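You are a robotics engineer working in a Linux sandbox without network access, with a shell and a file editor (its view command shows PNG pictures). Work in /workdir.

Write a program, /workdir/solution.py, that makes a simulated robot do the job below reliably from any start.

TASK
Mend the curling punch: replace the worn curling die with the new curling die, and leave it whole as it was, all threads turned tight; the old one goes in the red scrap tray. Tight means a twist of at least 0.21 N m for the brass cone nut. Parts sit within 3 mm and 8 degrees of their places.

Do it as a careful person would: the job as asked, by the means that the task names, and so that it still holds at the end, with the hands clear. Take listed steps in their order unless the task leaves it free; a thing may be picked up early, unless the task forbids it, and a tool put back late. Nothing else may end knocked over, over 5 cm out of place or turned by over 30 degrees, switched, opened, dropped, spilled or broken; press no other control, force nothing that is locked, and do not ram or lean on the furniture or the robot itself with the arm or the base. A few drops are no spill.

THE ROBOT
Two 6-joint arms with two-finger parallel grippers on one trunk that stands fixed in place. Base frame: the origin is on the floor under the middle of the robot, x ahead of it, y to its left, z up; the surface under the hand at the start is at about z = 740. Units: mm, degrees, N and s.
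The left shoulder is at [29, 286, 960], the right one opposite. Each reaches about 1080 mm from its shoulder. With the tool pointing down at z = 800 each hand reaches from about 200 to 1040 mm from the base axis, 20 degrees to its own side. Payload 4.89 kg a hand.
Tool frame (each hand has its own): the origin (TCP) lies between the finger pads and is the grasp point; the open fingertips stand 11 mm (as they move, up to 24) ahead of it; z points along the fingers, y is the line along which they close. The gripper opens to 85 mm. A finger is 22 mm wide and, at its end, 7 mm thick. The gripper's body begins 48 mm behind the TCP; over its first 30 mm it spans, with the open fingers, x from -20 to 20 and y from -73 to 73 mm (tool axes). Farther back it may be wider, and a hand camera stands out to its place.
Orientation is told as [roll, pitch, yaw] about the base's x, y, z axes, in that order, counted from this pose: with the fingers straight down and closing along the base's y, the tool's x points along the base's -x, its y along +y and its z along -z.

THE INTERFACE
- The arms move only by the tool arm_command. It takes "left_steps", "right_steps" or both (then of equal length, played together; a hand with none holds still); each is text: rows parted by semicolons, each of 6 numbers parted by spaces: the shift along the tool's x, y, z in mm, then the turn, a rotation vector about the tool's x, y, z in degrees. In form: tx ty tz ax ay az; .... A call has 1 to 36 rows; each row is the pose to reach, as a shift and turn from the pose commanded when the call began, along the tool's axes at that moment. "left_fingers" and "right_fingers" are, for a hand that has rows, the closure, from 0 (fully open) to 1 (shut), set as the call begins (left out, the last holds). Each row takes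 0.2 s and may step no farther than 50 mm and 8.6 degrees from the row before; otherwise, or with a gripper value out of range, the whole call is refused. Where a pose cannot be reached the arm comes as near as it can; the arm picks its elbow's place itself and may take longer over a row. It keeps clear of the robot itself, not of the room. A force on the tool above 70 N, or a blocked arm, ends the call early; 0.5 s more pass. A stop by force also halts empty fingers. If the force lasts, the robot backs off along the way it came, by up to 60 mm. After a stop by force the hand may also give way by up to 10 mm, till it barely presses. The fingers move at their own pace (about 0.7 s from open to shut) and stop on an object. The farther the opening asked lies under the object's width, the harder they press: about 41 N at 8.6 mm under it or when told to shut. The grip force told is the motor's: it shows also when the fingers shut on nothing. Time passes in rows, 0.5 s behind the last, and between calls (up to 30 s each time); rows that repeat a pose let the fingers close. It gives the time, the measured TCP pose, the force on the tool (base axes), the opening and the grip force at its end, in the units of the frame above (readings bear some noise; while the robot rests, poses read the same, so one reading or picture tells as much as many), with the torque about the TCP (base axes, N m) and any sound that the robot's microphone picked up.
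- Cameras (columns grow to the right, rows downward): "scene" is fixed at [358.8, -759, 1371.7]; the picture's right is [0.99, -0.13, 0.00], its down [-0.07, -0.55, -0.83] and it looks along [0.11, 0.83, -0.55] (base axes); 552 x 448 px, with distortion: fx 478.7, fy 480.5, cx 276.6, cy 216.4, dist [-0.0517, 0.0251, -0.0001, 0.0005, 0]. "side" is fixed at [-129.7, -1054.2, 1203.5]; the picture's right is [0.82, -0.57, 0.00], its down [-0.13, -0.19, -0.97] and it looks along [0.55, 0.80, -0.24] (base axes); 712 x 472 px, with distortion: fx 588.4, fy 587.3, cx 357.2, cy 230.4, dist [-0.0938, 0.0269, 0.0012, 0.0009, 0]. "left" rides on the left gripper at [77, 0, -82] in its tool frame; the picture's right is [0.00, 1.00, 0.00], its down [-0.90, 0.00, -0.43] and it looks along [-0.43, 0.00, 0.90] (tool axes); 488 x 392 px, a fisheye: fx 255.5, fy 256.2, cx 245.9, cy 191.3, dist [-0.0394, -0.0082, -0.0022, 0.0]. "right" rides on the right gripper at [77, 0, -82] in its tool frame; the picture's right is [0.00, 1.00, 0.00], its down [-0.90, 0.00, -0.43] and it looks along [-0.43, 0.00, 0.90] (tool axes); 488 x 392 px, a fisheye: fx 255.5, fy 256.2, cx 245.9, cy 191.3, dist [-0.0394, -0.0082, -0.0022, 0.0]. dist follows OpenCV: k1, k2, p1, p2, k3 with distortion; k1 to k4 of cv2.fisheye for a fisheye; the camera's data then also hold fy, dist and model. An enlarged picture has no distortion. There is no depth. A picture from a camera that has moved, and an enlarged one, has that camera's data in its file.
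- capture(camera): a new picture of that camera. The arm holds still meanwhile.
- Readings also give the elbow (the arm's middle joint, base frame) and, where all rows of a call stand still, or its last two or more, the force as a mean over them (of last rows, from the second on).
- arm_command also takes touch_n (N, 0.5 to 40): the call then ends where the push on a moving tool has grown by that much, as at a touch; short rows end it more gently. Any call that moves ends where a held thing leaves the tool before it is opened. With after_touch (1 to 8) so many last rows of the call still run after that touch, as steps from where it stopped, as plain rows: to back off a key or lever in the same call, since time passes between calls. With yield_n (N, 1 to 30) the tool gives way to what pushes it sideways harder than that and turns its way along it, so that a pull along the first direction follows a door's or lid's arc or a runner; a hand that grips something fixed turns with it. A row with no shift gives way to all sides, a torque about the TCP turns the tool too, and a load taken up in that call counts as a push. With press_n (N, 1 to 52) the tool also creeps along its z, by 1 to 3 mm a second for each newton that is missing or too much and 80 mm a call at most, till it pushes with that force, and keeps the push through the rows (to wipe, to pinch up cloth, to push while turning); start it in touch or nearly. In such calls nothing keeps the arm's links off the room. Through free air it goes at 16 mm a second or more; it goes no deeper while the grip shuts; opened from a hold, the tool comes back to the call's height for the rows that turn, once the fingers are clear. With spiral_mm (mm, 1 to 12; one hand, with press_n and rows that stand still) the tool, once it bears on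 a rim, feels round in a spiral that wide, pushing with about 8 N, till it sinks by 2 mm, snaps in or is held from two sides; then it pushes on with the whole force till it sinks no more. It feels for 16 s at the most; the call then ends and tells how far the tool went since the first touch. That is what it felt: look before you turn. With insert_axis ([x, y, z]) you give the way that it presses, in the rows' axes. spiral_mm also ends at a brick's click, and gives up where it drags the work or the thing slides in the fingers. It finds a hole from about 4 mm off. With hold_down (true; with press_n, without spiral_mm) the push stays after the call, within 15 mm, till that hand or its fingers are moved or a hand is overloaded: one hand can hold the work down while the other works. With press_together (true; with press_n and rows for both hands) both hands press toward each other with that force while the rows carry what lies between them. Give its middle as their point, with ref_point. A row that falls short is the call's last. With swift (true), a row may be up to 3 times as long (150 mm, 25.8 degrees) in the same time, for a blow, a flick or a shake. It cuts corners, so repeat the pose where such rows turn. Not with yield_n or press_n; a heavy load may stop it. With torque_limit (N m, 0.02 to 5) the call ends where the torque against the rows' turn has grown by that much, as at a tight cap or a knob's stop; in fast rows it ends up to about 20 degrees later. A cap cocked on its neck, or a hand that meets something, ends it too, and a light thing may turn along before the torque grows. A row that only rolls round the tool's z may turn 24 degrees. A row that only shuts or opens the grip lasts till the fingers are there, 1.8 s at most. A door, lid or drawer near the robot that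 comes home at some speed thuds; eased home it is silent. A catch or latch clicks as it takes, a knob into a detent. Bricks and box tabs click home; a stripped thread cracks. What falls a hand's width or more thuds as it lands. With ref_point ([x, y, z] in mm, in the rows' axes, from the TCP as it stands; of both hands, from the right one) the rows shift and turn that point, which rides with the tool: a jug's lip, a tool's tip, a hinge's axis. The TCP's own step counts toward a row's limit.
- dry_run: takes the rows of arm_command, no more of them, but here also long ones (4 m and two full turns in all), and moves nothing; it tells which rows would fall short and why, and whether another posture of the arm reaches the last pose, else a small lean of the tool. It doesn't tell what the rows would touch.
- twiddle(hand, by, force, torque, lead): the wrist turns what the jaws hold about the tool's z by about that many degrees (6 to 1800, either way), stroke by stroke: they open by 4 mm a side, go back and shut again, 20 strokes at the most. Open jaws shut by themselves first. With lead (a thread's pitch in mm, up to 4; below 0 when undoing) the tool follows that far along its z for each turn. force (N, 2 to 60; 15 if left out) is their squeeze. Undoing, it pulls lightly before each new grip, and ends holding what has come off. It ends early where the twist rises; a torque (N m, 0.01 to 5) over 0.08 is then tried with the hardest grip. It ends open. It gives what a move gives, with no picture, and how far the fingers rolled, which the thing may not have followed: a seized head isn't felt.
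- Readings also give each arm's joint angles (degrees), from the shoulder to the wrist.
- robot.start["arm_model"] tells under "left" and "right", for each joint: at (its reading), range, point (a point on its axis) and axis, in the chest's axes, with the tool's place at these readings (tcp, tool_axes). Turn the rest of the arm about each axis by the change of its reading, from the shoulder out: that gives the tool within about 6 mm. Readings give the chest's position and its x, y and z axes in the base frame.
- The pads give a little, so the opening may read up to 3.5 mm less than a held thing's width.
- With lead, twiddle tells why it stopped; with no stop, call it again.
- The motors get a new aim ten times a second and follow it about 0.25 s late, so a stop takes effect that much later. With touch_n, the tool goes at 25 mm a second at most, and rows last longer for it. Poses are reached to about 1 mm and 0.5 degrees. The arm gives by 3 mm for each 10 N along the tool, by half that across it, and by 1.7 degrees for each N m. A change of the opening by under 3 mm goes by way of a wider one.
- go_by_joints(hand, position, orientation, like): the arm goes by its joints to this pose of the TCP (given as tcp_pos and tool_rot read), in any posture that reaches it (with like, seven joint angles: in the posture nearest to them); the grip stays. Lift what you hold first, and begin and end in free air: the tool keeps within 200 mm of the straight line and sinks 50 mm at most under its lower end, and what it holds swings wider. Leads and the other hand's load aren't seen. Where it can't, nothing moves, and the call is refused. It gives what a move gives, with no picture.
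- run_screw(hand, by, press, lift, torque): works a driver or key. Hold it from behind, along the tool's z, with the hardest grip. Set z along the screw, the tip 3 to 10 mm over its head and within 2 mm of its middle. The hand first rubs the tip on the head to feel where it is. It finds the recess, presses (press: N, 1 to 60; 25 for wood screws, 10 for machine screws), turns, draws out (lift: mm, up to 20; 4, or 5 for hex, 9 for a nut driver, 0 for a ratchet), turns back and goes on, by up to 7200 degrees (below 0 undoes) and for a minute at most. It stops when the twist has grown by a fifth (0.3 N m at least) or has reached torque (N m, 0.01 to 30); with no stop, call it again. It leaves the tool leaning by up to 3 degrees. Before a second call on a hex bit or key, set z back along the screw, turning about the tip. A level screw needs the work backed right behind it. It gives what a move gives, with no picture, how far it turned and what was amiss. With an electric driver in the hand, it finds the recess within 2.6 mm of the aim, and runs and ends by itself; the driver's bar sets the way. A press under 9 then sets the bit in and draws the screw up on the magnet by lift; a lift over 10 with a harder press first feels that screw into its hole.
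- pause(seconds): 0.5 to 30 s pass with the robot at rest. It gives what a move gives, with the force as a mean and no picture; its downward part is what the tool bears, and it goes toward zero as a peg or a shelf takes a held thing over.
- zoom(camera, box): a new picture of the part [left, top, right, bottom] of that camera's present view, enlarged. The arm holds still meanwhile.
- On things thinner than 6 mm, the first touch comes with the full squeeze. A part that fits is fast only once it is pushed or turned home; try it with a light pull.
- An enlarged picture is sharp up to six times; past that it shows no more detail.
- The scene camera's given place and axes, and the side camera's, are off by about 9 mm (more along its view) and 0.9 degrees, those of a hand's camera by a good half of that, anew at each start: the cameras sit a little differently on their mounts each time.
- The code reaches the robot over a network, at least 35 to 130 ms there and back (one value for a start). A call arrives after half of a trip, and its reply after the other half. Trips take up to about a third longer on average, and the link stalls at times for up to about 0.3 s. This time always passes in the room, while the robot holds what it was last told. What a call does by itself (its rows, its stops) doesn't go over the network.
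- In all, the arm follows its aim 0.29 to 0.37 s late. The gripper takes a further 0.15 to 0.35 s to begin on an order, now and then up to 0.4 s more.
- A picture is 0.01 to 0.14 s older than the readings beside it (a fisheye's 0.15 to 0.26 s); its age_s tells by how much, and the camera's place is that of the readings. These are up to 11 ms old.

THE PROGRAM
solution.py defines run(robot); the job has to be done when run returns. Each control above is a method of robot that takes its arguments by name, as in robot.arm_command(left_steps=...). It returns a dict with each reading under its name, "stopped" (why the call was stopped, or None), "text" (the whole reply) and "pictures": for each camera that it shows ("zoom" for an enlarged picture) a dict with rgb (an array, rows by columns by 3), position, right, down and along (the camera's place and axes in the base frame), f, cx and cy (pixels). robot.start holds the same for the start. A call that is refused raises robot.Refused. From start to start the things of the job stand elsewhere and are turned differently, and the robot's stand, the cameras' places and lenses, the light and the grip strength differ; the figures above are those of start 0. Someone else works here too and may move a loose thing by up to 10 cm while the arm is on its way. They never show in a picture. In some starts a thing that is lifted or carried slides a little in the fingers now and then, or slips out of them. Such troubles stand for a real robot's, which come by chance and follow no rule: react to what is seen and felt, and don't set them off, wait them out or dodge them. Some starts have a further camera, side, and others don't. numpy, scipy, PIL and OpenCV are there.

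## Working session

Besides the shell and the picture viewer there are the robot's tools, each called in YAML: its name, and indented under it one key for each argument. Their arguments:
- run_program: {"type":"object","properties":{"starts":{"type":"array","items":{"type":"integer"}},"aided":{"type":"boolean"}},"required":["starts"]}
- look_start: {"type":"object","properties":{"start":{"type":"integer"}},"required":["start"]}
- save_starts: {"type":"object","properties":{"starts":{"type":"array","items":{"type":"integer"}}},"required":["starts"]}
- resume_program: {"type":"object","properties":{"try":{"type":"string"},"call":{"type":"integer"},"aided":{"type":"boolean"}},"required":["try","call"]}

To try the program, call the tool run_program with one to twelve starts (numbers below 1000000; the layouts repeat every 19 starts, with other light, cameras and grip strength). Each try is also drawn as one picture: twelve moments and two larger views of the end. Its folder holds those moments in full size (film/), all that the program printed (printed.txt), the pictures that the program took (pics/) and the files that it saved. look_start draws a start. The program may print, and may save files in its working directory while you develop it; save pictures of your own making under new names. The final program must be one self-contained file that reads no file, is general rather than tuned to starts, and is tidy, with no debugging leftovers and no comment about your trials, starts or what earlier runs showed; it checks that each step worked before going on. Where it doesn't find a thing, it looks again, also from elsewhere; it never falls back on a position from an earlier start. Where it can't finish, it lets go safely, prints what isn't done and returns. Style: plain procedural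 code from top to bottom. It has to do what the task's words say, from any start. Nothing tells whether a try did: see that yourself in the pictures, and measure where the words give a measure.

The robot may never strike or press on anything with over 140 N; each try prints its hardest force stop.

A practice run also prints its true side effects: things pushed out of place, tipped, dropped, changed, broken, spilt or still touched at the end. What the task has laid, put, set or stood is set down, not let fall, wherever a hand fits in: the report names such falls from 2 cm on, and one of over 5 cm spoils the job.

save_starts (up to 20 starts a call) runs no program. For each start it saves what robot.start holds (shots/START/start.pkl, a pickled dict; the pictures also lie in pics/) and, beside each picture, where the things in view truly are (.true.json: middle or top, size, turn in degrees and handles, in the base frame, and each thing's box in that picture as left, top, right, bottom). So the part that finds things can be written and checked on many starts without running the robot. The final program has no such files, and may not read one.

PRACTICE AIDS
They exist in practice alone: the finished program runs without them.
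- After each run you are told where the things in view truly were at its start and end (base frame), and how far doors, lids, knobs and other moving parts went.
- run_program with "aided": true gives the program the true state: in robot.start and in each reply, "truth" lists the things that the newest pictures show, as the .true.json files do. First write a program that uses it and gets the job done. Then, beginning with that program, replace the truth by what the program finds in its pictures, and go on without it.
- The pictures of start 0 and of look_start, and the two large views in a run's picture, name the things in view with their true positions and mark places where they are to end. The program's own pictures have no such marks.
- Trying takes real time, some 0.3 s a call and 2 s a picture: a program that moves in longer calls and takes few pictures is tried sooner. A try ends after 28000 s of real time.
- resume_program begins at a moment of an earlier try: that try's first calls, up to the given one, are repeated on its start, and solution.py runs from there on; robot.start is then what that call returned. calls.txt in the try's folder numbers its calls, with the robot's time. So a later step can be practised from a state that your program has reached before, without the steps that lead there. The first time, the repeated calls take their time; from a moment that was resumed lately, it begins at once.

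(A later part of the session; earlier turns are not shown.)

View /workdir/pics/m.png

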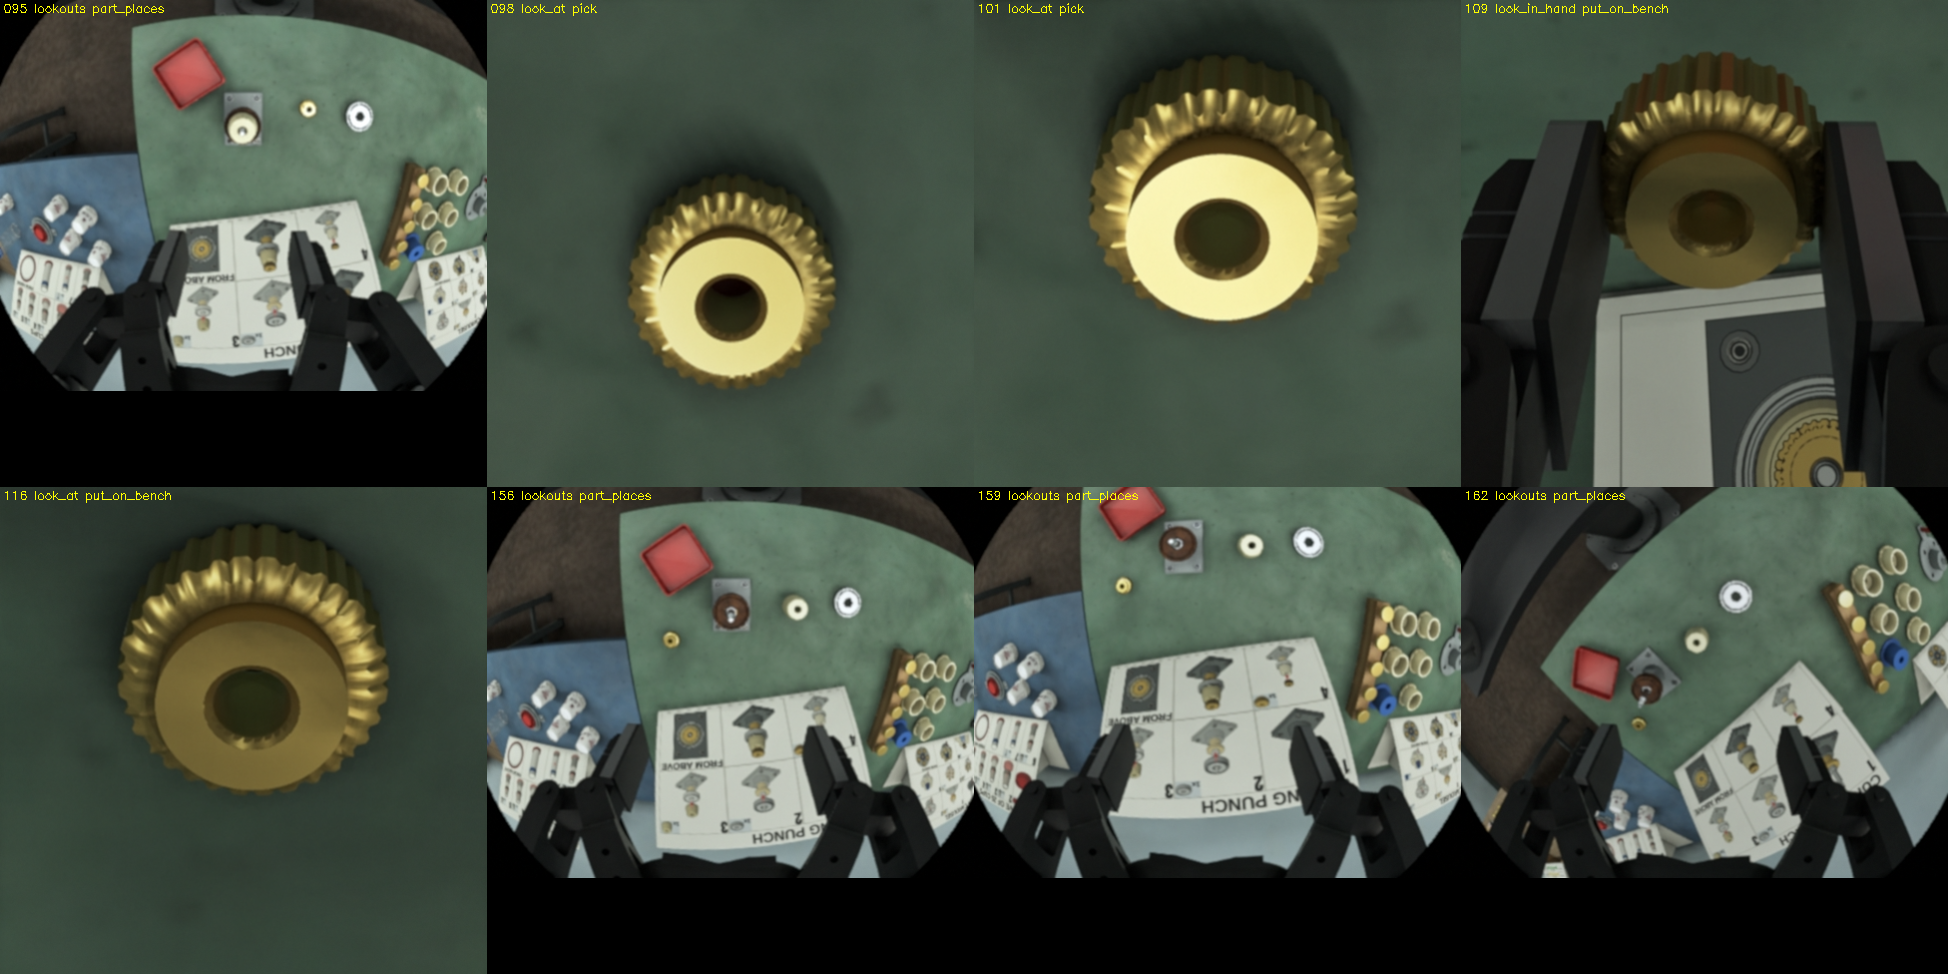

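```bash
cd /workdir; for s in 1 2 3; do echo "== $s"; grep -E 'heard|left the tool|fit_held|nut_height|measure_s|spiral|put_on_spindle|roll<screw|part_guesses' runs/013_start$s/log.txt | sed 's/; the commanded pose now lies.*//; s/the force on the tool changed by as much as was asked/TOUCH/' | cut -c1-250; done
```

```text
== 1
#7 move<measure_stud<find_punch t=14.7 p=[390.2, -94.1, 1128.2] r=[0.0, 0.0, 0.0] F=[0.3, 0.7, -0.4] T=[-0.03, -0.01, 0.0] w=85.4 g=0.1 
#9 zoom close_view<measure_stud<find_punch new c 413 49 748 y-65 t0 | nylon 385 -90 835 y-90 t0 | brass 385 -90 861 y-90 t0 | worn  385 -90 810 y-90 t0 | red s 383 -218 751 y-75 t0
#10 move<measure_stud<find_punch t=18.1 p=[386.4, -90.8, 997.5] r=[0.2, 0.3, 27.4] F=[-0.3, 0.2, -0.6] T=[0.02, 0.02, 0.02] w=85.4 g=0.0 
#12 zoom close_view<measure_stud<find_punch new c 413 49 748 y-65 t0 | nylon 385 -90 835 y-90 t0 | brass 385 -90 861 y-90 t0 | worn  385 -90 810 y-90 t0 | red s 383 -218 751 y-75 t0
#13 move<measure_stud<find_punch t=21.2 p=[393.5, -105.8, 915.5] r=[19.9, -0.2, 27.5] F=[0.5, -0.6, -0.2] T=[0.0, 0.0, -0.04] w=85.4 g=0.0 
#15 zoom close_view<measure_stud<find_punch new c 413 49 748 y-65 t0 | nylon 385 -90 835 y-90 t0 | brass 385 -90 861 y-90 t0 | worn  385 -90 810 y-90 t0 | red s 383 -218 751 y-75 t0
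#16 move<measure_stud<find_punch t=24.8 p=[377.0, -74.7, 914.8] r=[-19.8, -0.1, 27.2] F=[0.0, 0.8, -0.3] T=[-0.01, -0.05, -0.01] w=85.4 g=0.1 
#18 zoom close_view<measure_stud<find_punch new c 413 49 748 y-65 t0 | nylon 385 -90 835 y-90 t0 | brass 385 -90 861 y-90 t0 | worn  385 -90 810 y-90 t0 | red s 383 -218 751 y-75 t0
#19 move<measure_stud<find_punch t=30.1 p=[384.3, -90.2, 914.2] r=[0.1, 0.0, 117.2] F=[0.2, 0.3, -0.3] T=[-0.02, 0.01, 0.03] w=85.4 g=0.1 
#21 zoom close_view<measure_stud<find_punch new c 413 49 748 y-65 t0 | nylon 385 -90 835 y-90 t0 | brass 385 -90 861 y-90 t0 | worn  385 -90 810 y-90 t0 | red s 383 -218 751 y-75 t0
#22 move<measure_stud<find_punch t=36.1 p=[385.0, -89.4, 913.7] r=[-0.1, 0.0, -40.6] F=[0.9, 1.1, 0.3] T=[-0.01, 0.01, -0.01] w=85.4 g=0.1 
#23 move<measure_stud<find_punch t=37.7 p=[384.9, -89.4, 913.6] r=[-0.2, 0.0, -62.7] F=[-0.2, -0.1, 0.2] T=[0.01, 0.01, -0.01] w=85.4 g=0.0 
#25 zoom close_view<measure_stud<find_punch new c 413 49 748 y-65 t0 | nylon 385 -90 835 y-90 t0 | brass 385 -90 861 y-90 t0 | worn  385 -90 810 y-90 t0 | red s 383 -218 751 y-75 t0
#26 move<measure_stud<find_punch t=42.4 p=[385.0, -89.2, 904.1] r=[-0.1, 0.0, 27.2] F=[0.1, 0.0, 0.5] T=[-0.01, -0.01, 0.01] w=85.4 g=0.2 
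#28 zoom close_view<measure_stud<find_punch new c 413 49 748 y-65 t0 | nylon 385 -90 835 y-90 t0 | brass 385 -90 861 y-90 t0 | worn  385 -90 810 y-90 t0 | red s 383 -218 751 y-75 t0
   >> measure_stud True [[384.95, -89.76, 868.74], [0.78, 1.5, -2.44, 0.26, -0.17, -0.03]]
   >> fit_held brass cone nut top=[-3.15, 0.18, 11.98] axes=[4.21, 0.34] spin=0.00 match=0.56 
   >> fit_held pilot cone top=[-3.18, 0.13, -2.93] axes=[0.14, 0.28] spin=0.00 match=0.72 
   >> fit_held worn die top=[-2.38, -0.0, 11.79] axes=[-0.48, -0.12] spin=59.52 match=0.87 
#151 move<travel<measure_seat<fit_new_die t=280.5 p=[381.9, -218.9, 911.8] r=[0.1, 0.0, -30.1] F=[-0.2, 0.0, -0.7] T=[0.04, 0.03, -0.04] w=67.9 g=0.0 
#152 move<travel<measure_seat<fit_new_die t=282.5 p=[384.8, -89.9, 912.8] r=[-0.1, -0.3, -0.1] F=[0.8, 0.4, -1.0] T=[-0.01, -0.01, -0.01] w=85.0 g=0.0 
#154 zoom close_view<measure_seat<fit_new_die new c 413 49 748 y-65 t0 | nylon 258 -102 757 y-90 t0 | brass 297 19 749 y-31 t0 | worn  383 -219 752 y-120 t0 | red s 383 -218 751 y-75 t0
   >> measure_seat None 3.64
   >> part_guesses new die [[410.95, 46.24, 756.24], [254.95, -103.76, 756.24], [542.95, -229.76, 756.24], [552.95, -143.76, 756.24]] 
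#168 move<travel<put_on_spindle<carry t=307.1 p=[385.3, -90.0, 911.8] r=[-0.1, 0.0, 0.0] F=[-1.0, 0.3, -2.0] T=[-0.01, 0.0, 0.02] w=57.7 g=41.5 
#170 zoom close_view<look_in_hand<put_on_spindle<carry new c 385 -90 896 y-65 t0 | nylon 258 -102 757 y-90 t0 | brass 297 19 749 y-31 t0 | worn  383 -219 752 y-120 t0 | red s 383 -218 751 y-75 t0
   >> fit_held new die top=[-2.8, 0.19, 12.45] axes=[-0.58, 0.1] spin=25.02 match=0.80 
#171 move<put_on_spindle<carry<fit_new_die t=310.8 p=[385.3, -89.3, 912.7] r=[-0.2, 0.0, -21.0] F=[-0.3, 0.5, -2.8] T=[0.01, -0.01, -0.01] w=57.7 g=41.9 
#172 move<bring<put_on_spindle<carry t=312.4 p=[381.9, -89.0, 904.4] r=[0.1, -0.6, -21.0] F=[0.5, -0.4, -2.8] T=[-0.03, 0.02, -0.02] w=57.7 g=41.5 
#173 move<bring<put_on_spindle<carry t=320.0 p=[382.0, -88.6, 840.4] r=[0.1, -0.6, -21.0] F=[0.2, 0.3, -2.3] T=[-0.01, -0.01, 0.02] w=57.7 g=40.9 stopped in row 35 (right hand): TOUCH
#174 move<put_on_spindle<carry<fit_new_die t=321.8 p=[381.5, -89.2, 845.6] r=[-0.1, 0.0, -21.3] F=[0.1, 1.2, -3.7] T=[0.01, -0.02, 0.04] w=57.7 g=41.6 
#176 zoom close_view<look_in_hand<put_on_spindle<carry new c 382 -89 829 y-86 t0 | nylon 258 -102 757 y-90 t0 | brass 297 19 749 y-31 t0 | worn  383 -219 752 y-120 t0 | red s 383 -218 751 y-75 t0
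   >> fit_held new die top=[-2.55, 0.21, 12.12] axes=[-0.72, 0.12] spin=24.78 match=0.73 
#177 move<bring<put_on_spindle<carry t=325.0 p=[382.3, -88.7, 846.6] r=[0.2, -0.7, -21.2] F=[0.0, 0.1, -3.8] T=[0.01, 0.0, 0.0] w=57.7 g=41.3 
#178 move<bring<put_on_spindle<carry t=327.0 p=[382.8, -89.1, 839.1] r=[0.3, -0.9, -21.3] F=[-0.2, 0.2, -1.7] T=[0.0, -0.05, -0.01] w=57.7 g=41.4 stopped in row 7 (right hand): TOUCH
#179 put_on_spindle<carry<fit_new_die t=331.5 p=[385.0, -90.2, 826.6] r=[0.0, -0.2, -23.0] F=[1.0, -0.6, -1.6] T=[0.03, -0.01, 0.01] w=57.7 g=41.0 the right tool went since the first touch: [0.5, -0.5, -6.9] stopped in row 2 (right hand): it sank and
#180 move<bring<put_on_spindle<carry t=332.7 p=[384.7, -89.9, 826.7] r=[0.0, -0.8, -22.2] F=[1.5, 0.1, -3.3] T=[0.01, -0.03, 0.01] w=57.7 g=41.2 stopped in row 2 (right hand): TOUCH
#181 set_opening<release<put_on_spindle<carry t=334.1 p=[384.8, -89.9, 826.7] r=[0.2, -0.3, -22.2] F=[0.5, 0.5, -0.5] T=[0.05, -0.02, 0.0] w=76.2 g=0.0 
#182 move<put_on_spindle<carry<fit_new_die t=337.1 p=[385.2, -90.8, 912.1] r=[0.0, 0.3, -22.2] F=[0.0, 0.9, 0.0] T=[0.01, -0.03, -0.02] w=76.2 g=0.0 
#184 zoom close_view<look_at<put_on_spindle<carry new c 385 -90 810 y-88 t0 | nylon 258 -102 757 y-90 t0 | brass 297 19 749 y-31 t0 | worn  383 -219 752 y-120 t0 | red s 383 -218 751 y-75 t0
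#198 move<travel<put_on_spindle<carry t=361.7 p=[385.8, -90.1, 913.7] r=[-0.1, -0.2, 0.1] F=[-0.3, 0.0, 0.3] T=[0.01, -0.04, 0.01] w=44.0 g=41.4 
#200 zoom close_view<look_in_hand<put_on_spindle<carry new c 385 -90 810 y-88 t0 | nylon 386 -90 903 y-90 t0 | brass 297 19 749 y-31 t0 | worn  383 -219 752 y-120 t0 | red s 383 -218 751 y-75 t0
   >> fit_held pilot cone top=[-3.67, 0.31, -2.11] axes=[0.04, 0.05] spin=0.00 match=0.70 
#201 move<put_on_spindle<carry<fit_cone t=364.8 p=[385.1, -89.5, 912.7] r=[-0.1, -0.2, 0.1] F=[0.4, 0.6, 0.1] T=[0.02, -0.01, -0.03] w=44.0 g=41.4 
#202 move<bring<put_on_spindle<carry t=366.1 p=[382.0, -89.2, 908.7] r=[-0.1, -0.2, 0.1] F=[-0.8, -0.7, -0.6] T=[-0.01, 0.01, 0.02] w=44.0 g=41.5 
#203 move<bring<put_on_spindle<carry t=369.6 p=[382.2, -89.8, 885.4] r=[-0.1, -0.2, 0.1] F=[0.8, -0.4, -0.9] T=[-0.02, -0.05, -0.02] w=44.0 g=41.4 stopped in row 14 (right hand): TOUCH
#204 move<put_on_spindle<carry<fit_cone t=371.4 p=[382.0, -89.8, 890.6] r=[-0.1, -0.3, 0.1] F=[2.1, -0.2, -1.0] T=[0.01, -0.06, 0.02] w=44.0 g=41.9 
#206 zoom close_view<look_in_hand<put_on_spindle<carry new c 385 -90 810 y-88 t0 | nylon 382 -90 880 y-90 t0 | brass 297 19 749 y-31 t0 | worn  383 -219 752 y-120 t0 | red s 383 -218 751 y-75 t0
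   >> fit_held pilot cone top=[-3.24, 0.18, -2.55] axes=[-0.32, -0.06] spin=0.00 match=0.63 
#207 move<bring<put_on_spindle<carry t=374.5 p=[382.0, -89.8, 890.7] r=[-0.1, -0.3, 0.1] F=[2.6, 0.5, -0.1] T=[0.0, -0.06, -0.01] w=44.0 g=41.3 
#208 move<bring<put_on_spindle<carry t=377.2 p=[382.2, -89.7, 875.4] r=[-0.1, -0.3, 0.1] F=[1.5, 0.2, 0.4] T=[-0.01, -0.04, 0.02] w=44.0 g=41.6 stopped in row 10 (right hand): TOUCH
#209 put_on_spindle<carry<fit_cone t=382.5 p=[385.6, -90.1, 845.4] r=[0.1, 0.8, -0.1] F=[-1.2, -0.7, 1.2] T=[-0.04, 0.03, 0.03] w=44.0 g=41.3 the right tool went since the first touch: [3.3, -0.3, -29.6] stopped in row 2 (right hand): it sank and bea
#210 move<bring<put_on_spindle<carry t=383.8 p=[384.4, -89.8, 845.5] r=[0.1, -0.2, -0.2] F=[0.0, 0.2, 1.5] T=[0.02, -0.03, -0.01] w=44.0 g=41.6 stopped in row 2 (right hand): TOUCH
#211 set_opening<release<put_on_spindle<carry t=385.1 p=[384.4, -89.8, 845.5] r=[0.1, -0.2, -0.2] F=[-0.4, -0.2, -0.5] T=[-0.02, 0.0, 0.0] w=61.8 g=0.0 
#212 move<put_on_spindle<carry<fit_cone t=387.7 p=[384.2, -90.7, 912.0] r=[0.1, 0.4, -0.2] F=[-0.3, 0.2, 0.4] T=[0.01, -0.02, 0.03] w=61.8 g=0.0 
#214 zoom close_view<look_at<put_on_spindle<carry new c 385 -90 810 y-88 t0 | nylon 385 -90 835 y-90 t0 | brass 297 19 749 y-31 t0 | worn  383 -219 752 y-120 t0 | red s 383 -218 751 y-75 t0
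#228 move<travel<put_on_spindle<carry t=411.1 p=[385.3, -90.1, 912.3] r=[-0.2, 0.0, 0.2] F=[0.0, -0.5, -0.1] T=[0.01, -0.03, 0.01] w=30.6 g=41.5 
#230 zoom close_view<look_in_hand<put_on_spindle<carry new c 385 -90 810 y-88 t0 | nylon 385 -90 835 y-90 t0 | brass 384 -90 892 y-31 t0 | worn  383 -219 752 y-120 t0 | red s 383 -218 751 y-75 t0
   >> fit_held brass cone nut top=[-1.64, 0.11, 13.2] axes=[5.71, -0.27] spin=0.00 match=0.48 
#231 move<put_on_spindle<carry<fit_nut t=414.2 p=[385.6, -89.4, 913.2] r=[-0.2, 0.0, 0.2] F=[0.4, 0.2, -0.5] T=[0.0, 0.0, 0.0] w=30.6 g=41.8 
#232 move<bring<put_on_spindle<carry t=415.6 p=[384.7, -89.7, 908.8] r=[-0.2, 5.6, 0.2] F=[-0.1, 0.2, -1.0] T=[0.03, 0.06, -0.01] w=30.6 g=42.3 
#233 move<bring<put_on_spindle<carry t=417.7 p=[384.9, -89.5, 897.8] r=[-0.2, 5.6, 0.1] F=[-0.4, -1.2, 0.3] T=[0.0, 0.01, -0.01] w=30.6 g=42.4 stopped in row 8 (right hand): TOUCH
#234 move<put_on_spindle<carry<fit_nut t=419.5 p=[384.9, -89.6, 903.8] r=[-0.1, 0.0, 0.1] F=[0.2, -0.6, -1.5] T=[0.02, 0.01, 0.02] w=30.6 g=42.0 
#236 zoom close_view<look_in_hand<put_on_spindle<carry new c 385 -90 810 y-88 t0 | nylon 385 -90 835 y-90 t0 | brass 384 -90 884 y-31 t0 | worn  383 -219 752 y-120 t0 | red s 383 -218 751 y-75 t0
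   >> fit_held brass cone nut top=[-0.96, 0.17, 12.74] axes=[3.59, 0.27] spin=0.00 match=0.48 
#237 move<bring<put_on_spindle<carry t=422.6 p=[385.0, -89.7, 904.5] r=[0.5, 3.5, 0.1] F=[0.4, 0.9, -1.0] T=[0.0, 0.05, -0.03] w=30.6 g=41.8 
#238 move<bring<put_on_spindle<carry t=424.3 p=[385.0, -90.0, 897.7] r=[0.5, 3.4, 0.1] F=[-0.4, -0.2, -0.1] T=[0.03, -0.04, -0.01] w=30.6 g=42.2 stopped in row 6 (right hand): TOUCH
#239 put_on_spindle<carry<fit_nut t=428.5 p=[386.9, -89.8, 888.5] r=[0.0, 3.2, 0.1] F=[0.5, -0.2, 1.2] T=[0.02, -0.01, -0.01] w=30.6 g=41.9 the right tool went since the first touch: [1.8, 0.1, -9.2] stopped in row 2 (right hand): it sank and bears a
#240 move<bring<put_on_spindle<carry t=429.8 p=[386.9, -89.9, 888.5] r=[0.0, 3.2, 0.1] F=[0.6, 0.5, 0.4] T=[0.0, 0.04, 0.04] w=30.6 g=41.6 stopped in row 2 (right hand): TOUCH
#241 set_opening<release<put_on_spindle<carry t=431.2 p=[386.9, -89.9, 888.5] r=[0.0, 3.2, 0.1] F=[1.2, 0.4, -0.1] T=[0.02, -0.03, -0.03] w=49.7 g=0.0 
#242 move<put_on_spindle<carry<fit_nut t=433.0 p=[386.6, -89.6, 911.9] r=[0.0, -0.1, 0.1] F=[-0.6, 0.3, -0.5] T=[0.01, -0.01, 0.0] w=49.7 g=0.0 
#244 zoom close_view<look_at<put_on_spindle<carry new c 385 -90 810 y-88 t0 | nylon 385 -90 835 y-90 t0 | brass 385 -90 868 y-31 t0 | worn  383 -219 752 y-120 t0 | red s 383 -218 751 y-75 t0
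#252 move<travel<put_on_spindle<carry t=445.3 p=[384.7, -90.5, 911.8] r=[0.0, -0.1, 0.1] F=[1.0, 1.1, -1.3] T=[-0.01, -0.02, 0.0] w=30.9 g=41.8 
#254 zoom close_view<look_in_hand<put_on_spindle<carry new c 385 -90 810 y-88 t0 | nylon 385 -90 835 y-90 t0 | brass 384 -91 892 y-31 t0 | worn  383 -219 752 y-120 t0 | red s 383 -218 751 y-75 t0
   >> fit_held brass cone nut top=[-0.9, 0.09, 11.16] axes=[3.25, 0.2] spin=0.00 match=0.49 
#255 move<put_on_spindle<carry<fit_nut t=448.4 p=[384.7, -90.5, 911.9] r=[0.0, -0.1, 0.1] F=[0.8, 0.7, -0.5] T=[-0.03, 0.01, -0.03] w=30.9 g=42.0 
#256 move<bring<put_on_spindle<carry t=449.9 p=[384.6, -89.9, 906.1] r=[0.2, 2.9, 0.1] F=[0.3, 0.2, 0.2] T=[0.02, 0.02, 0.05] w=30.9 g=41.5 
#257 move<bring<put_on_spindle<carry t=451.9 p=[384.2, -89.8, 897.2] r=[0.2, 2.9, 0.1] F=[-0.4, -1.2, 0.1] T=[0.02, 0.03, -0.01] w=30.9 g=41.4 stopped in row 7 (right hand): TOUCH
#258 move<put_on_spindle<carry<fit_nut t=453.7 p=[384.5, -89.4, 902.1] r=[0.0, 0.1, -0.1] F=[0.2, 1.1, -0.2] T=[-0.01, 0.01, -0.03] w=30.9 g=41.2 
#260 zoom close_view<look_in_hand<put_on_spindle<carry new c 385 -90 810 y-88 t0 | nylon 385 -90 835 y-90 t0 | brass 384 -89 883 y-31 t0 | worn  383 -219 752 y-120 t0 | red s 383 -218 751 y-75 t0
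   >> fit_held brass cone nut top=[-1.4, 0.16, 11.63] axes=[3.67, -0.14] spin=0.00 match=0.49 
#261 move<bring<put_on_spindle<carry t=456.8 p=[384.5, -90.4, 902.4] r=[-0.1, 3.5, -0.1] F=[-0.3, 0.0, -1.0] T=[-0.01, 0.03, 0.0] w=30.9 g=41.5 
#262 move<bring<put_on_spindle<carry t=458.4 p=[384.4, -90.4, 897.1] r=[-0.1, 3.4, -0.1] F=[1.7, 1.0, -0.3] T=[0.01, -0.02, 0.0] w=30.9 g=42.0 stopped in row 5 (right hand): TOUCH
#263 put_on_spindle<carry<fit_nut t=463.8 p=[386.0, -89.7, 887.8] r=[-0.1, 3.6, -0.1] F=[0.5, -1.0, 0.5] T=[0.04, -0.04, -0.05] w=30.5 g=41.3 the right tool went since the first touch: [0.7, 0.3, -8.2] stopped in row 2 (right hand): it sank and bears
#264 move<bring<put_on_spindle<carry t=465.2 p=[385.9, -89.7, 887.8] r=[-0.1, 3.5, -0.1] F=[0.4, 0.8, 1.1] T=[0.03, -0.07, 0.0] w=30.5 g=41.8 stopped in row 2 (right hand): TOUCH
#265 set_opening<release<put_on_spindle<carry t=466.6 p=[385.9, -89.7, 887.8] r=[-0.2, 3.5, -0.1] F=[0.0, -0.4, 0.2] T=[-0.01, -0.02, -0.01] w=49.3 g=0.0 
#266 move<put_on_spindle<carry<fit_nut t=468.4 p=[385.9, -89.0, 912.2] r=[-0.1, 0.2, -0.1] F=[0.2, 0.3, -0.7] T=[-0.01, 0.0, 0.0] w=49.3 g=0.0 
#268 zoom close_view<look_at<put_on_spindle<carry new c 385 -90 810 y-88 t0 | nylon 385 -90 835 y-90 t0 | brass 385 -90 868 y-31 t0 | worn  383 -219 752 y-120 t0 | red s 383 -218 751 y-75 t0
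#276 move<travel<put_on_spindle<carry t=481.2 p=[385.4, -90.7, 912.3] r=[-0.1, 0.2, -0.1] F=[1.0, 0.3, -0.6] T=[-0.02, 0.0, -0.02] w=30.5 g=41.3 
#278 zoom close_view<look_in_hand<put_on_spindle<carry new c 385 -90 810 y-88 t0 | nylon 385 -90 835 y-90 t0 | brass 386 -91 893 y-31 t0 | worn  383 -219 752 y-120 t0 | red s 383 -218 751 y-75 t0
   >> fit_held brass cone nut top=[-2.59, 0.04, 12.22] axes=[4.27, 0.23] spin=0.00 match=0.45 
#279 move<put_on_spindle<carry<fit_nut t=484.3 p=[385.4, -90.7, 912.3] r=[-0.1, 0.2, -0.1] F=[-0.3, -0.7, -0.9] T=[-0.02, 0.02, 0.0] w=30.5 g=41.8 
#280 move<bring<put_on_spindle<carry t=485.7 p=[383.3, -89.9, 906.8] r=[0.1, 4.2, -0.1] F=[-0.4, 0.0, -1.5] T=[0.01, 0.0, 0.01] w=30.5 g=42.3 
#281 move<bring<put_on_spindle<carry t=487.8 p=[383.6, -89.7, 896.9] r=[0.2, 4.2, -0.1] F=[0.0, -0.1, 0.3] T=[0.01, -0.04, -0.02] w=30.5 g=42.1 stopped in row 8 (right hand): TOUCH
#282 move<put_on_spindle<carry<fit_nut t=489.7 p=[382.7, -89.8, 902.4] r=[0.0, -0.1, -0.1] F=[0.5, 0.6, -1.7] T=[0.01, 0.01, 0.04] w=30.5 g=42.0 
#284 zoom close_view<look_in_hand<put_on_spindle<carry new c 385 -90 810 y-88 t0 | nylon 385 -90 835 y-90 t0 | brass 383 -90 883 y-31 t0 | worn  383 -219 752 y-120 t0 | red s 383 -218 751 y-75 t0
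< truncated lines 98-210 >
...t t=486.4 p=[384.5, 59.9, 882.2] r=[0.0, -0.2, 178.3] F=[-2.9, -1.4, 0.2] T=[-0.04, -0.06, 0.02] w=30.9 g=34.7 
#277 roll<screw_nut_home<fit_nut t=497.5 p=[384.5, 60.1, 882.0] r=[0.1, 0.1, 178.4] F=[1.1, -3.7, -0.1] T=[0.04, -0.07, 0.04] w=30.8 g=34.7 
#282 roll<screw_nut_home<fit_nut t=508.9 p=[384.7, 60.1, 881.1] r=[-0.1, -0.1, 178.6] F=[-0.9, -0.6, 0.8] T=[0.08, -0.07, 0.03] w=30.5 g=35.0 
#287 roll<screw_nut_home<fit_nut t=517.7 p=[384.6, 59.7, 881.0] r=[-0.2, -0.1, 50.1] F=[-1.1, -1.8, -0.1] T=[-0.04, -0.06, -0.16] w=30.7 g=34.1 stopped in row 6 (left hand): the torque grew by the amount asked; the commanded pose is now the measured 
#288 set_opening<nut_height<screw_nut_home<fit_nut t=519.0 p=[385.7, 60.0, 880.9] r=[-0.2, -0.1, 52.2] F=[-0.2, 0.2, 0.0] T=[-0.03, 0.0, 0.01] w=49.5 g=0.1 
#289 move<nut_height<screw_nut_home<fit_nut t=520.8 p=[384.6, 59.9, 912.1] r=[-0.2, -0.1, 52.2] F=[-0.1, 0.9, -1.3] T=[-0.02, 0.01, 0.02] w=49.5 g=0.1 
#291 zoom close_view<nut_height<screw_nut_home<fit_nut new c 385 60 810 y89 t0 | nylon 385 60 835 y-90 t0 | brass 385 60 861 y39 t0 | worn  418 -40 752 y-63 t0 | red s 418 -40 751 y-106 t0
   >> nut_height -0.50 
#296 roll<screw_nut_home<fit_nut t=533.1 p=[385.3, 60.0, 879.0] r=[-0.2, 0.0, -3.3] F=[0.5, 1.8, 0.8] T=[0.01, 0.01, -0.09] w=30.4 g=35.0 stopped in row 8 (left hand): the torque grew by the amount asked; the commanded pose is now the measured one
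#301 roll<screw_nut_home<fit_nut t=541.7 p=[385.8, 59.8, 879.0] r=[-0.2, 0.0, -8.8] F=[0.4, -0.1, -0.3] T=[0.0, -0.04, -0.29] w=30.4 g=34.9 stopped in row 10 (left hand): the torque grew by the amount asked; the commanded pose is now the measured one
#306 roll<screw_nut_home<fit_nut t=547.8 p=[385.8, 60.1, 879.0] r=[-0.1, 0.1, 8.1] F=[0.1, 0.7, -0.2] T=[0.03, 0.02, -0.25] w=30.8 g=34.8 stopped in row 3 (left hand): the torque grew by the amount asked; the commanded pose is now the measured one
#307 set_opening<nut_height<screw_nut_home<fit_nut t=549.1 p=[385.8, 60.1, 879.0] r=[-0.1, 0.1, 8.7] F=[0.7, -0.8, 0.9] T=[0.0, 0.02, 0.0] w=49.6 g=0.1 
#308 move<nut_height<screw_nut_home<fit_nut t=551.1 p=[386.3, 59.9, 911.0] r=[-0.2, 0.0, 8.7] F=[0.2, 0.7, -0.2] T=[0.02, 0.01, 0.0] w=49.6 g=0.0 
#310 zoom close_view<nut_height<screw_nut_home<fit_nut new c 385 60 810 y89 t0 | nylon 385 60 835 y-90 t0 | brass 385 60 861 y23 t0 | worn  418 -40 752 y-63 t0 | red s 418 -40 751 y-106 t0
   >> nut_height 0.75 
== 3
#7 move<measure_stud<find_punch t=13.0 p=[438.1, -41.9, 1129.0] r=[0.0, 0.0, 0.0] F=[-0.3, -0.8, 0.9] T=[0.04, 0.01, 0.01] w=85.3 g=0.1 
#9 zoom close_view<measure_stud<find_punch new c 432 70 748 y-169 t0 | nylon 435 -40 835 y-90 t0 | brass 435 -40 861 y-90 t0 | worn  435 -40 810 y-90 t0 | red s 438 -169 751 y-87 t0
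#10 move<measure_stud<find_punch t=16.2 p=[434.6, -39.7, 997.1] r=[-0.1, 0.1, 29.9] F=[-0.5, -0.8, 0.1] T=[0.03, 0.02, 0.01] w=85.3 g=0.1 
#12 zoom close_view<measure_stud<find_punch new c 432 70 748 y-169 t0 | nylon 435 -40 835 y-90 t0 | brass 435 -40 861 y-90 t0 | worn  435 -40 810 y-90 t0 | red s 438 -169 751 y-87 t0
#13 move<measure_stud<find_punch t=19.2 p=[445.3, -56.8, 915.0] r=[19.9, 0.1, 30.2] F=[0.0, 0.3, -0.2] T=[0.01, 0.02, -0.01] w=85.3 g=0.0 
#15 zoom close_view<measure_stud<find_punch new c 432 70 748 y-169 t0 | nylon 435 -40 835 y-90 t0 | brass 435 -40 861 y-90 t0 | worn  435 -40 810 y-90 t0 | red s 438 -169 751 y-87 t0
#16 move<measure_stud<find_punch t=22.6 p=[427.5, -23.4, 911.3] r=[-19.9, 0.1, 30.0] F=[0.1, -0.1, 0.4] T=[0.02, 0.01, -0.01] w=85.3 g=0.0 
#18 zoom close_view<measure_stud<find_punch new c 432 70 748 y-169 t0 | nylon 435 -40 835 y-90 t0 | brass 435 -40 861 y-90 t0 | worn  435 -40 810 y-90 t0 | red s 438 -169 751 y-87 t0
#19 move<measure_stud<find_punch t=27.8 p=[434.9, -40.4, 913.0] r=[-0.2, -0.2, 120.1] F=[0.5, 0.8, -0.1] T=[0.0, -0.04, -0.01] w=85.3 g=0.1 
#21 zoom close_view<measure_stud<find_punch new c 432 70 748 y-169 t0 | nylon 435 -40 835 y-90 t0 | brass 435 -40 861 y-90 t0 | worn  435 -40 810 y-90 t0 | red s 438 -169 751 y-87 t0
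#22 move<measure_stud<find_punch t=33.7 p=[434.8, -39.4, 913.4] r=[-0.1, -0.2, -38.1] F=[-0.4, 0.7, 0.3] T=[0.0, 0.0, -0.01] w=85.3 g=0.1 
#23 move<measure_stud<find_punch t=35.2 p=[434.7, -39.6, 913.5] r=[-0.1, -0.2, -59.9] F=[-0.3, -1.3, 1.1] T=[0.0, -0.01, -0.03] w=85.3 g=0.1 
#25 zoom close_view<measure_stud<find_punch new c 432 70 748 y-169 t0 | nylon 435 -40 835 y-90 t0 | brass 435 -40 861 y-90 t0 | worn  435 -40 810 y-90 t0 | red s 438 -169 751 y-87 t0
#26 move<measure_stud<find_punch t=39.8 p=[436.2, -39.8, 903.3] r=[0.0, -0.2, 30.0] F=[-0.6, 0.1, 0.7] T=[0.01, -0.01, 0.0] w=85.3 g=0.0 
#28 zoom close_view<measure_stud<find_punch new c 432 70 748 y-169 t0 | nylon 435 -40 835 y-90 t0 | brass 435 -40 861 y-90 t0 | worn  435 -40 810 y-90 t0 | red s 438 -169 751 y-87 t0
   >> measure_stud True [[434.82, -39.93, 867.9], [3.45, -0.1, -8.31, -0.29, -0.51, -0.28]]
   >> fit_held brass cone nut top=[-0.55, -0.06, 10.01] axes=[4.16, -0.31] spin=0.00 match=0.60 
   >> fit_held pilot cone top=[-0.97, -0.04, -4.98] axes=[-0.04, -0.1] spin=0.00 match=0.68 
   >> fit_held worn die top=[0.27, 0.04, 9.62] axes=[0.05, -0.02] spin=0.18 match=0.89 
#151 move<travel<measure_seat<fit_new_die t=266.4 p=[436.7, -169.2, 912.4] r=[-0.1, -0.1, 45.2] F=[0.2, 0.0, -0.4] T=[0.04, 0.0, 0.0] w=68.2 g=0.0 
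#152 move<travel<measure_seat<fit_new_die t=268.7 p=[434.7, -39.5, 911.1] r=[-0.1, 0.0, 0.1] F=[-0.3, 0.6, -0.1] T=[-0.04, 0.01, -0.01] w=85.1 g=0.1 
#154 zoom close_view<measure_seat<fit_new_die new c 432 70 748 y-169 t0 | nylon 306 -61 757 y-90 t0 | brass 316 44 749 y-32 t0 | worn  438 -171 752 y-45 t0 | red s 438 -169 751 y-87 t0
   >> measure_seat None 61.26
   >> part_guesses new die [[430.82, 70.07, 755.4], [596.82, -179.93, 755.4], [458.82, 52.07, 755.4], [458.82, 86.07, 755.4]] 
#168 move<travel<put_on_spindle<carry t=291.8 p=[435.4, -39.8, 910.1] r=[0.1, -0.1, -45.1] F=[-0.1, -0.1, -2.5] T=[0.0, 0.03, -0.01] w=57.8 g=43.6 
#170 zoom close_view<look_in_hand<put_on_spindle<carry new c 435 -39 895 y-169 t0 | nylon 306 -61 757 y-90 t0 | brass 316 44 749 y-32 t0 | worn  438 -171 752 y-45 t0 | red s 438 -169 751 y-87 t0
   >> fit_held new die top=[0.62, -0.18, 8.11] axes=[-0.01, -0.1] spin=25.16 match=0.72 
#171 move<put_on_spindle<carry<fit_new_die t=295.4 p=[435.3, -39.6, 910.9] r=[0.1, -0.1, -23.9] F=[0.2, 0.3, -3.3] T=[0.03, -0.02, -0.01] w=57.8 g=43.3 
#172 move<bring<put_on_spindle<carry t=297.1 p=[435.6, -39.6, 899.4] r=[0.1, -0.1, -23.9] F=[0.7, -0.4, -3.8] T=[0.01, 0.04, 0.01] w=57.8 g=43.6 
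#173 move<bring<put_on_spindle<carry t=305.0 p=[436.0, -40.2, 828.7] r=[-0.4, 0.0, -23.9] F=[-0.3, 0.4, -3.3] T=[0.03, 0.0, -0.01] w=57.8 g=43.0 
#174 move<bring<put_on_spindle<carry t=306.5 p=[436.0, -40.4, 825.0] r=[-0.4, 0.0, -23.9] F=[1.1, 0.9, -1.8] T=[0.0, -0.04, -0.04] w=57.8 g=43.1 stopped in row 4 (right hand): TOUCH
#175 set_opening<release<put_on_spindle<carry t=307.8 p=[435.9, -40.4, 825.0] r=[-0.4, 0.0, -23.9] F=[-0.3, -0.4, -0.1] T=[0.02, -0.02, -0.01] w=76.4 g=0.1 
#176 move<put_on_spindle<carry<fit_new_die t=310.7 p=[435.7, -39.8, 910.8] r=[-0.4, 0.0, -23.9] F=[-0.4, -0.1, 0.1] T=[-0.05, 0.02, 0.03] w=76.4 g=0.1 
#178 zoom close_view<look_at<put_on_spindle<carry new c 435 -40 810 y-148 t0 | nylon 306 -61 757 y-90 t0 | brass 316 44 749 y-32 t0 | worn  438 -171 752 y-45 t0 | red s 438 -169 751 y-87 t0
#192 move<travel<put_on_spindle<carry t=334.3 p=[437.1, -40.9, 911.1] r=[-0.1, -0.1, 0.0] F=[0.2, -0.2, -1.3] T=[0.01, 0.01, 0.02] w=43.8 g=43.0 
#194 zoom close_view<look_in_hand<put_on_spindle<carry new c 435 -40 810 y-148 t0 | nylon 437 -41 901 y-90 t0 | brass 316 44 749 y-32 t0 | worn  438 -171 752 y-45 t0 | red s 438 -169 751 y-87 t0
   >> fit_held pilot cone top=[-1.29, -0.04, -5.32] axes=[-0.03, -0.3] spin=0.00 match=0.63 
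#195 move<put_on_spindle<carry<fit_cone t=337.2 p=[436.8, -40.9, 911.1] r=[-0.1, -0.1, 0.0] F=[-0.2, 0.2, 0.2] T=[0.01, 0.02, 0.01] w=43.8 g=43.2 
#196 move<bring<put_on_spindle<carry t=338.7 p=[433.2, -39.8, 903.8] r=[-0.5, 0.1, 0.0] F=[-0.4, -1.0, -1.2] T=[0.02, 0.02, -0.01] w=43.8 g=43.3 
#197 move<bring<put_on_spindle<carry t=343.0 p=[434.0, -39.6, 872.7] r=[-0.5, 0.1, 0.0] F=[0.9, 0.3, 0.3] T=[-0.05, -0.03, -0.02] w=43.8 g=43.0 stopped in row 19 (right hand): TOUCH
#198 move<put_on_spindle<carry<fit_cone t=344.7 p=[433.4, -40.4, 878.1] r=[-0.1, -0.1, 0.0] F=[0.8, 0.6, 0.0] T=[0.02, -0.01, -0.05] w=43.8 g=43.5 
#200 zoom close_view<look_in_hand<put_on_spindle<carry new c 435 -40 810 y-148 t0 | nylon 434 -41 868 y-90 t0 | brass 316 44 749 y-32 t0 | worn  438 -171 752 y-45 t0 | red s 438 -169 751 y-87 t0
   >> fit_held pilot cone top=[-1.16, -0.05, -5.47] axes=[-0.1, -0.1] spin=0.00 match=0.62 
#201 move<bring<put_on_spindle<carry t=347.7 p=[432.4, -40.1, 878.9] r=[-0.1, -0.1, 0.0] F=[0.2, -0.8, -0.4] T=[0.0, 0.03, 0.02] w=43.8 g=43.2 
#202 move<bring<put_on_spindle<carry t=349.5 p=[433.8, -39.9, 872.9] r=[0.0, -0.4, 0.0] F=[0.4, -0.2, 0.0] T=[-0.02, -0.04, 0.01] w=43.8 g=44.0 stopped in row 6 (right hand): TOUCH
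#203 put_on_spindle<carry<fit_cone t=353.3 p=[434.9, -40.2, 844.6] r=[0.0, -0.2, 0.0] F=[0.5, -0.3, 0.8] T=[0.02, 0.04, -0.01] w=43.8 g=43.4 the right tool went since the first touch: [1.2, -0.1, -27.3] stopped in row 2 (right hand): it sank and bear
#204 move<bring<put_on_spindle<carry t=354.6 p=[434.4, -39.8, 844.5] r=[0.0, -0.3, 0.0] F=[0.1, 0.4, 0.5] T=[0.0, 0.01, 0.01] w=43.8 g=42.9 stopped in row 2 (right hand): TOUCH
#205 set_opening<release<put_on_spindle<carry t=355.9 p=[434.4, -39.8, 844.5] r=[0.0, -0.3, 0.0] F=[-0.8, 0.7, -0.8] T=[-0.02, 0.01, 0.04] w=61.6 g=0.1 
#206 move<put_on_spindle<carry<fit_cone t=358.4 p=[435.2, -40.2, 912.0] r=[0.0, -0.3, 0.0] F=[-0.7, 0.6, -0.2] T=[0.0, 0.0, 0.02] w=61.6 g=0.0 
#208 zoom close_view<look_at<put_on_spindle<carry new c 435 -40 810 y-148 t0 | nylon 435 -40 835 y-90 t0 | brass 316 44 749 y-32 t0 | worn  438 -171 752 y-45 t0 | red s 438 -169 751 y-87 t0
#222 move<travel<put_on_spindle<carry t=381.4 p=[435.1, -40.9, 910.8] r=[0.0, 0.1, 0.0] F=[0.8, 0.4, -1.9] T=[-0.02, -0.01, 0.02] w=30.6 g=44.1 
#224 zoom close_view<look_in_hand<put_on_spindle<carry new c 435 -40 810 y-148 t0 | nylon 435 -40 835 y-90 t0 | brass 434 -41 891 y-32 t0 | worn  438 -171 752 y-45 t0 | red s 438 -169 751 y-87 t0
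   >> fit_held brass cone nut top=[0.35, -0.07, 11.23] axes=[3.46, -0.45] spin=0.00 match=0.46 
#225 move<put_on_spindle<carry<fit_nut t=384.4 p=[435.1, -40.9, 911.6] r=[0.0, 0.1, 0.0] F=[0.2, -0.2, -1.2] T=[-0.02, 0.0, -0.03] w=30.6 g=43.6 
#226 move<bring<put_on_spindle<carry t=385.9 p=[436.7, -39.2, 905.4] r=[-0.2, 3.5, 0.0] F=[0.9, 0.6, -0.3] T=[0.03, -0.02, 0.0] w=30.6 g=43.8 
#227 move<bring<put_on_spindle<carry t=388.6 p=[436.8, -39.8, 888.4] r=[-0.3, 3.3, -0.1] F=[0.5, -0.2, 0.3] T=[-0.03, -0.08, 0.01] w=30.6 g=44.4 stopped in row 11 (right hand): TOUCH
#228 set_opening<release<put_on_spindle<carry t=389.9 p=[435.8, -39.5, 888.4] r=[-0.3, 3.3, -0.1] F=[0.1, -0.3, 0.0] T=[0.04, -0.02, -0.01] w=49.3 g=0.0 
#229 move<put_on_spindle<carry<fit_nut t=391.6 p=[436.8, -40.3, 911.8] r=[0.2, 0.0, -0.1] F=[-0.7, 0.4, 0.1] T=[0.01, -0.02, 0.02] w=49.3 g=0.1 
#231 zoom close_view<look_at<put_on_spindle<carry new c 435 -40 810 y-148 t0 | nylon 435 -40 835 y-90 t0 | brass 435 -40 868 y-32 t0 | worn  438 -171 752 y-45 t0 | red s 438 -169 751 y-87 t0
#232 set_opening<nut_height<screw_nut_home<fit_nut t=393.8 p=[436.8, -40.3, 911.8] r=[0.2, 0.0, -0.1] F=[0.1, -0.1, -0.3] T=[-0.04, 0.02, 0.03] w=49.3 g=0.0 
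#233 move<nut_height<screw_nut_home<fit_nut t=395.1 p=[435.2, -39.8, 911.5] r=[0.2, 0.0, -0.1] F=[0.4, 0.2, -0.1] T=[0.04, 0.02, -0.01] w=49.3 g=0.1 
#235 zoom close_view<nut_height<screw_nut_home<fit_nut new c 435 -40 810 y-148 t0 | nylon 435 -40 835 y-90 t0 | brass 435 -40 868 y-32 t0 | worn  438 -171 752 y-45 t0 | red s 438 -169 751 y-87 t0
   >> nut_height 7.50 
#240 roll<screw_nut_home<fit_nut t=407.4 p=[434.4, -40.7, 885.6] r=[0.1, 0.0, -119.7] F=[2.0, -0.9, 1.9] T=[-0.01, 0.06, 0.05] w=30.4 g=43.5 
#245 roll<screw_nut_home<fit_nut t=418.9 p=[434.7, -40.6, 884.1] r=[0.1, -0.1, -119.7] F=[0.5, -2.2, 4.7] T=[-0.01, 0.04, 0.05] w=30.7 g=43.7 
#250 roll<screw_nut_home<fit_nut t=430.4 p=[434.4, -40.6, 883.5] r=[0.0, -0.1, -119.7] F=[0.8, -0.2, -0.6] T=[0.0, 0.02, 0.05] w=30.8 g=43.4 
#255 roll<screw_nut_home<fit_nut t=442.7 p=[434.7, -40.5, 881.8] r=[-0.1, -0.2, -119.6] F=[0.5, 0.2, 0.4] T=[-0.01, 0.01, -0.02] w=30.4 g=43.5 
#260 roll<screw_nut_home<fit_nut t=454.2 p=[434.8, -40.8, 881.8] r=[-0.1, -0.1, -119.8] F=[4.6, 0.7, 0.1] T=[0.01, 0.02, 0.05] w=30.7 g=43.7 
#265 roll<screw_nut_home<fit_nut t=466.3 p=[434.9, -40.0, 879.8] r=[0.0, -0.1, -119.7] F=[3.7, -0.6, 0.8] T=[0.03, 0.02, 0.01] w=30.9 g=43.7 
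#270 roll<screw_nut_home<fit_nut t=478.2 p=[435.0, -40.2, 879.2] r=[-0.1, -0.1, -119.7] F=[0.7, 1.9, -0.3] T=[-0.06, -0.14, 0.01] w=30.4 g=43.7 
#275 roll<screw_nut_home<fit_nut t=487.9 p=[435.2, -40.4, 880.1] r=[-0.2, -0.1, 111.8] F=[0.4, 0.1, 0.7] T=[0.03, -0.07, -0.13] w=30.8 g=44.1 stopped in row 6 (right hand): the torque grew by the amount asked; the commanded pose is now the measured o
#276 set_opening<nut_height<screw_nut_home<fit_nut t=489.4 p=[434.3, -39.9, 880.1] r=[-0.2, -0.1, 112.5] F=[0.0, 0.5, 0.3] T=[0.06, -0.05, 0.02] w=49.5 g=0.1 
#277 move<nut_height<screw_nut_home<fit_nut t=491.0 p=[434.9, -40.3, 911.0] r=[-0.3, -0.1, 112.5] F=[-0.1, 0.4, -0.7] T=[0.04, 0.0, 0.0] w=49.5 g=0.0 
#279 zoom close_view<nut_height<screw_nut_home<fit_nut new c 435 -40 810 y-148 t0 | nylon 435 -40 835 y-90 t0 | brass 435 -40 861 y-36 t0 | worn  438 -171 752 y-45 t0 | red s 438 -169 751 y-87 t0
   >> nut_height 0.25 
#284 roll<screw_nut_home<fit_nut t=505.0 p=[435.2, -40.0, 878.5] r=[-0.1, 0.0, 49.7] F=[1.6, 0.0, 0.2] T=[0.02, 0.14, -0.26] w=30.6 g=43.7 stopped in row 12 (right hand): the torque grew by the amount asked; the commanded pose is now the measured one
#289 roll<screw_nut_home<fit_nut t=512.7 p=[435.3, -39.9, 878.5] r=[0.1, 0.1, 61.7] F=[-1.7, 0.4, 1.1] T=[-0.16, -0.17, 0.01] w=30.6 g=44.2 stopped in row 6 (right hand): the torque grew by the amount asked; the commanded pose is now the measured one
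#294 roll<screw_nut_home<fit_nut t=520.2 p=[434.9, -39.9, 877.1] r=[0.0, 0.2, 61.6] F=[-0.6, 0.1, -0.1] T=[0.07, 0.08, -0.12] w=30.3 g=43.7 stopped in row 6 (right hand): the torque grew by the amount asked; the commanded pose is now the measured one
#295 set_opening<nut_height<screw_nut_home<fit_nut t=521.7 p=[434.9, -39.9, 877.1] r=[0.0, 0.2, 62.1] F=[0.1, 0.6, 0.2] T=[-0.02, -0.02, 0.01] w=50.2 g=0.1 
#296 move<nut_height<screw_nut_home<fit_nut t=523.4 p=[435.7, -39.0, 908.7] r=[0.0, 0.2, 62.1] F=[0.0, 0.5, -0.4] T=[-0.02, 0.0, 0.01] w=50.2 g=0.1 
#298 zoom close_view<nut_height<screw_nut_home<fit_nut new c 435 -40 810 y-149 t0 | nylon 435 -40 835 y-91 t0 | brass 435 -40 861 y-60 t0 | worn  438 -171 752 y-45 t0 | red s 438 -169 751 y-87 t0
   >> nut_height 0.25 
```

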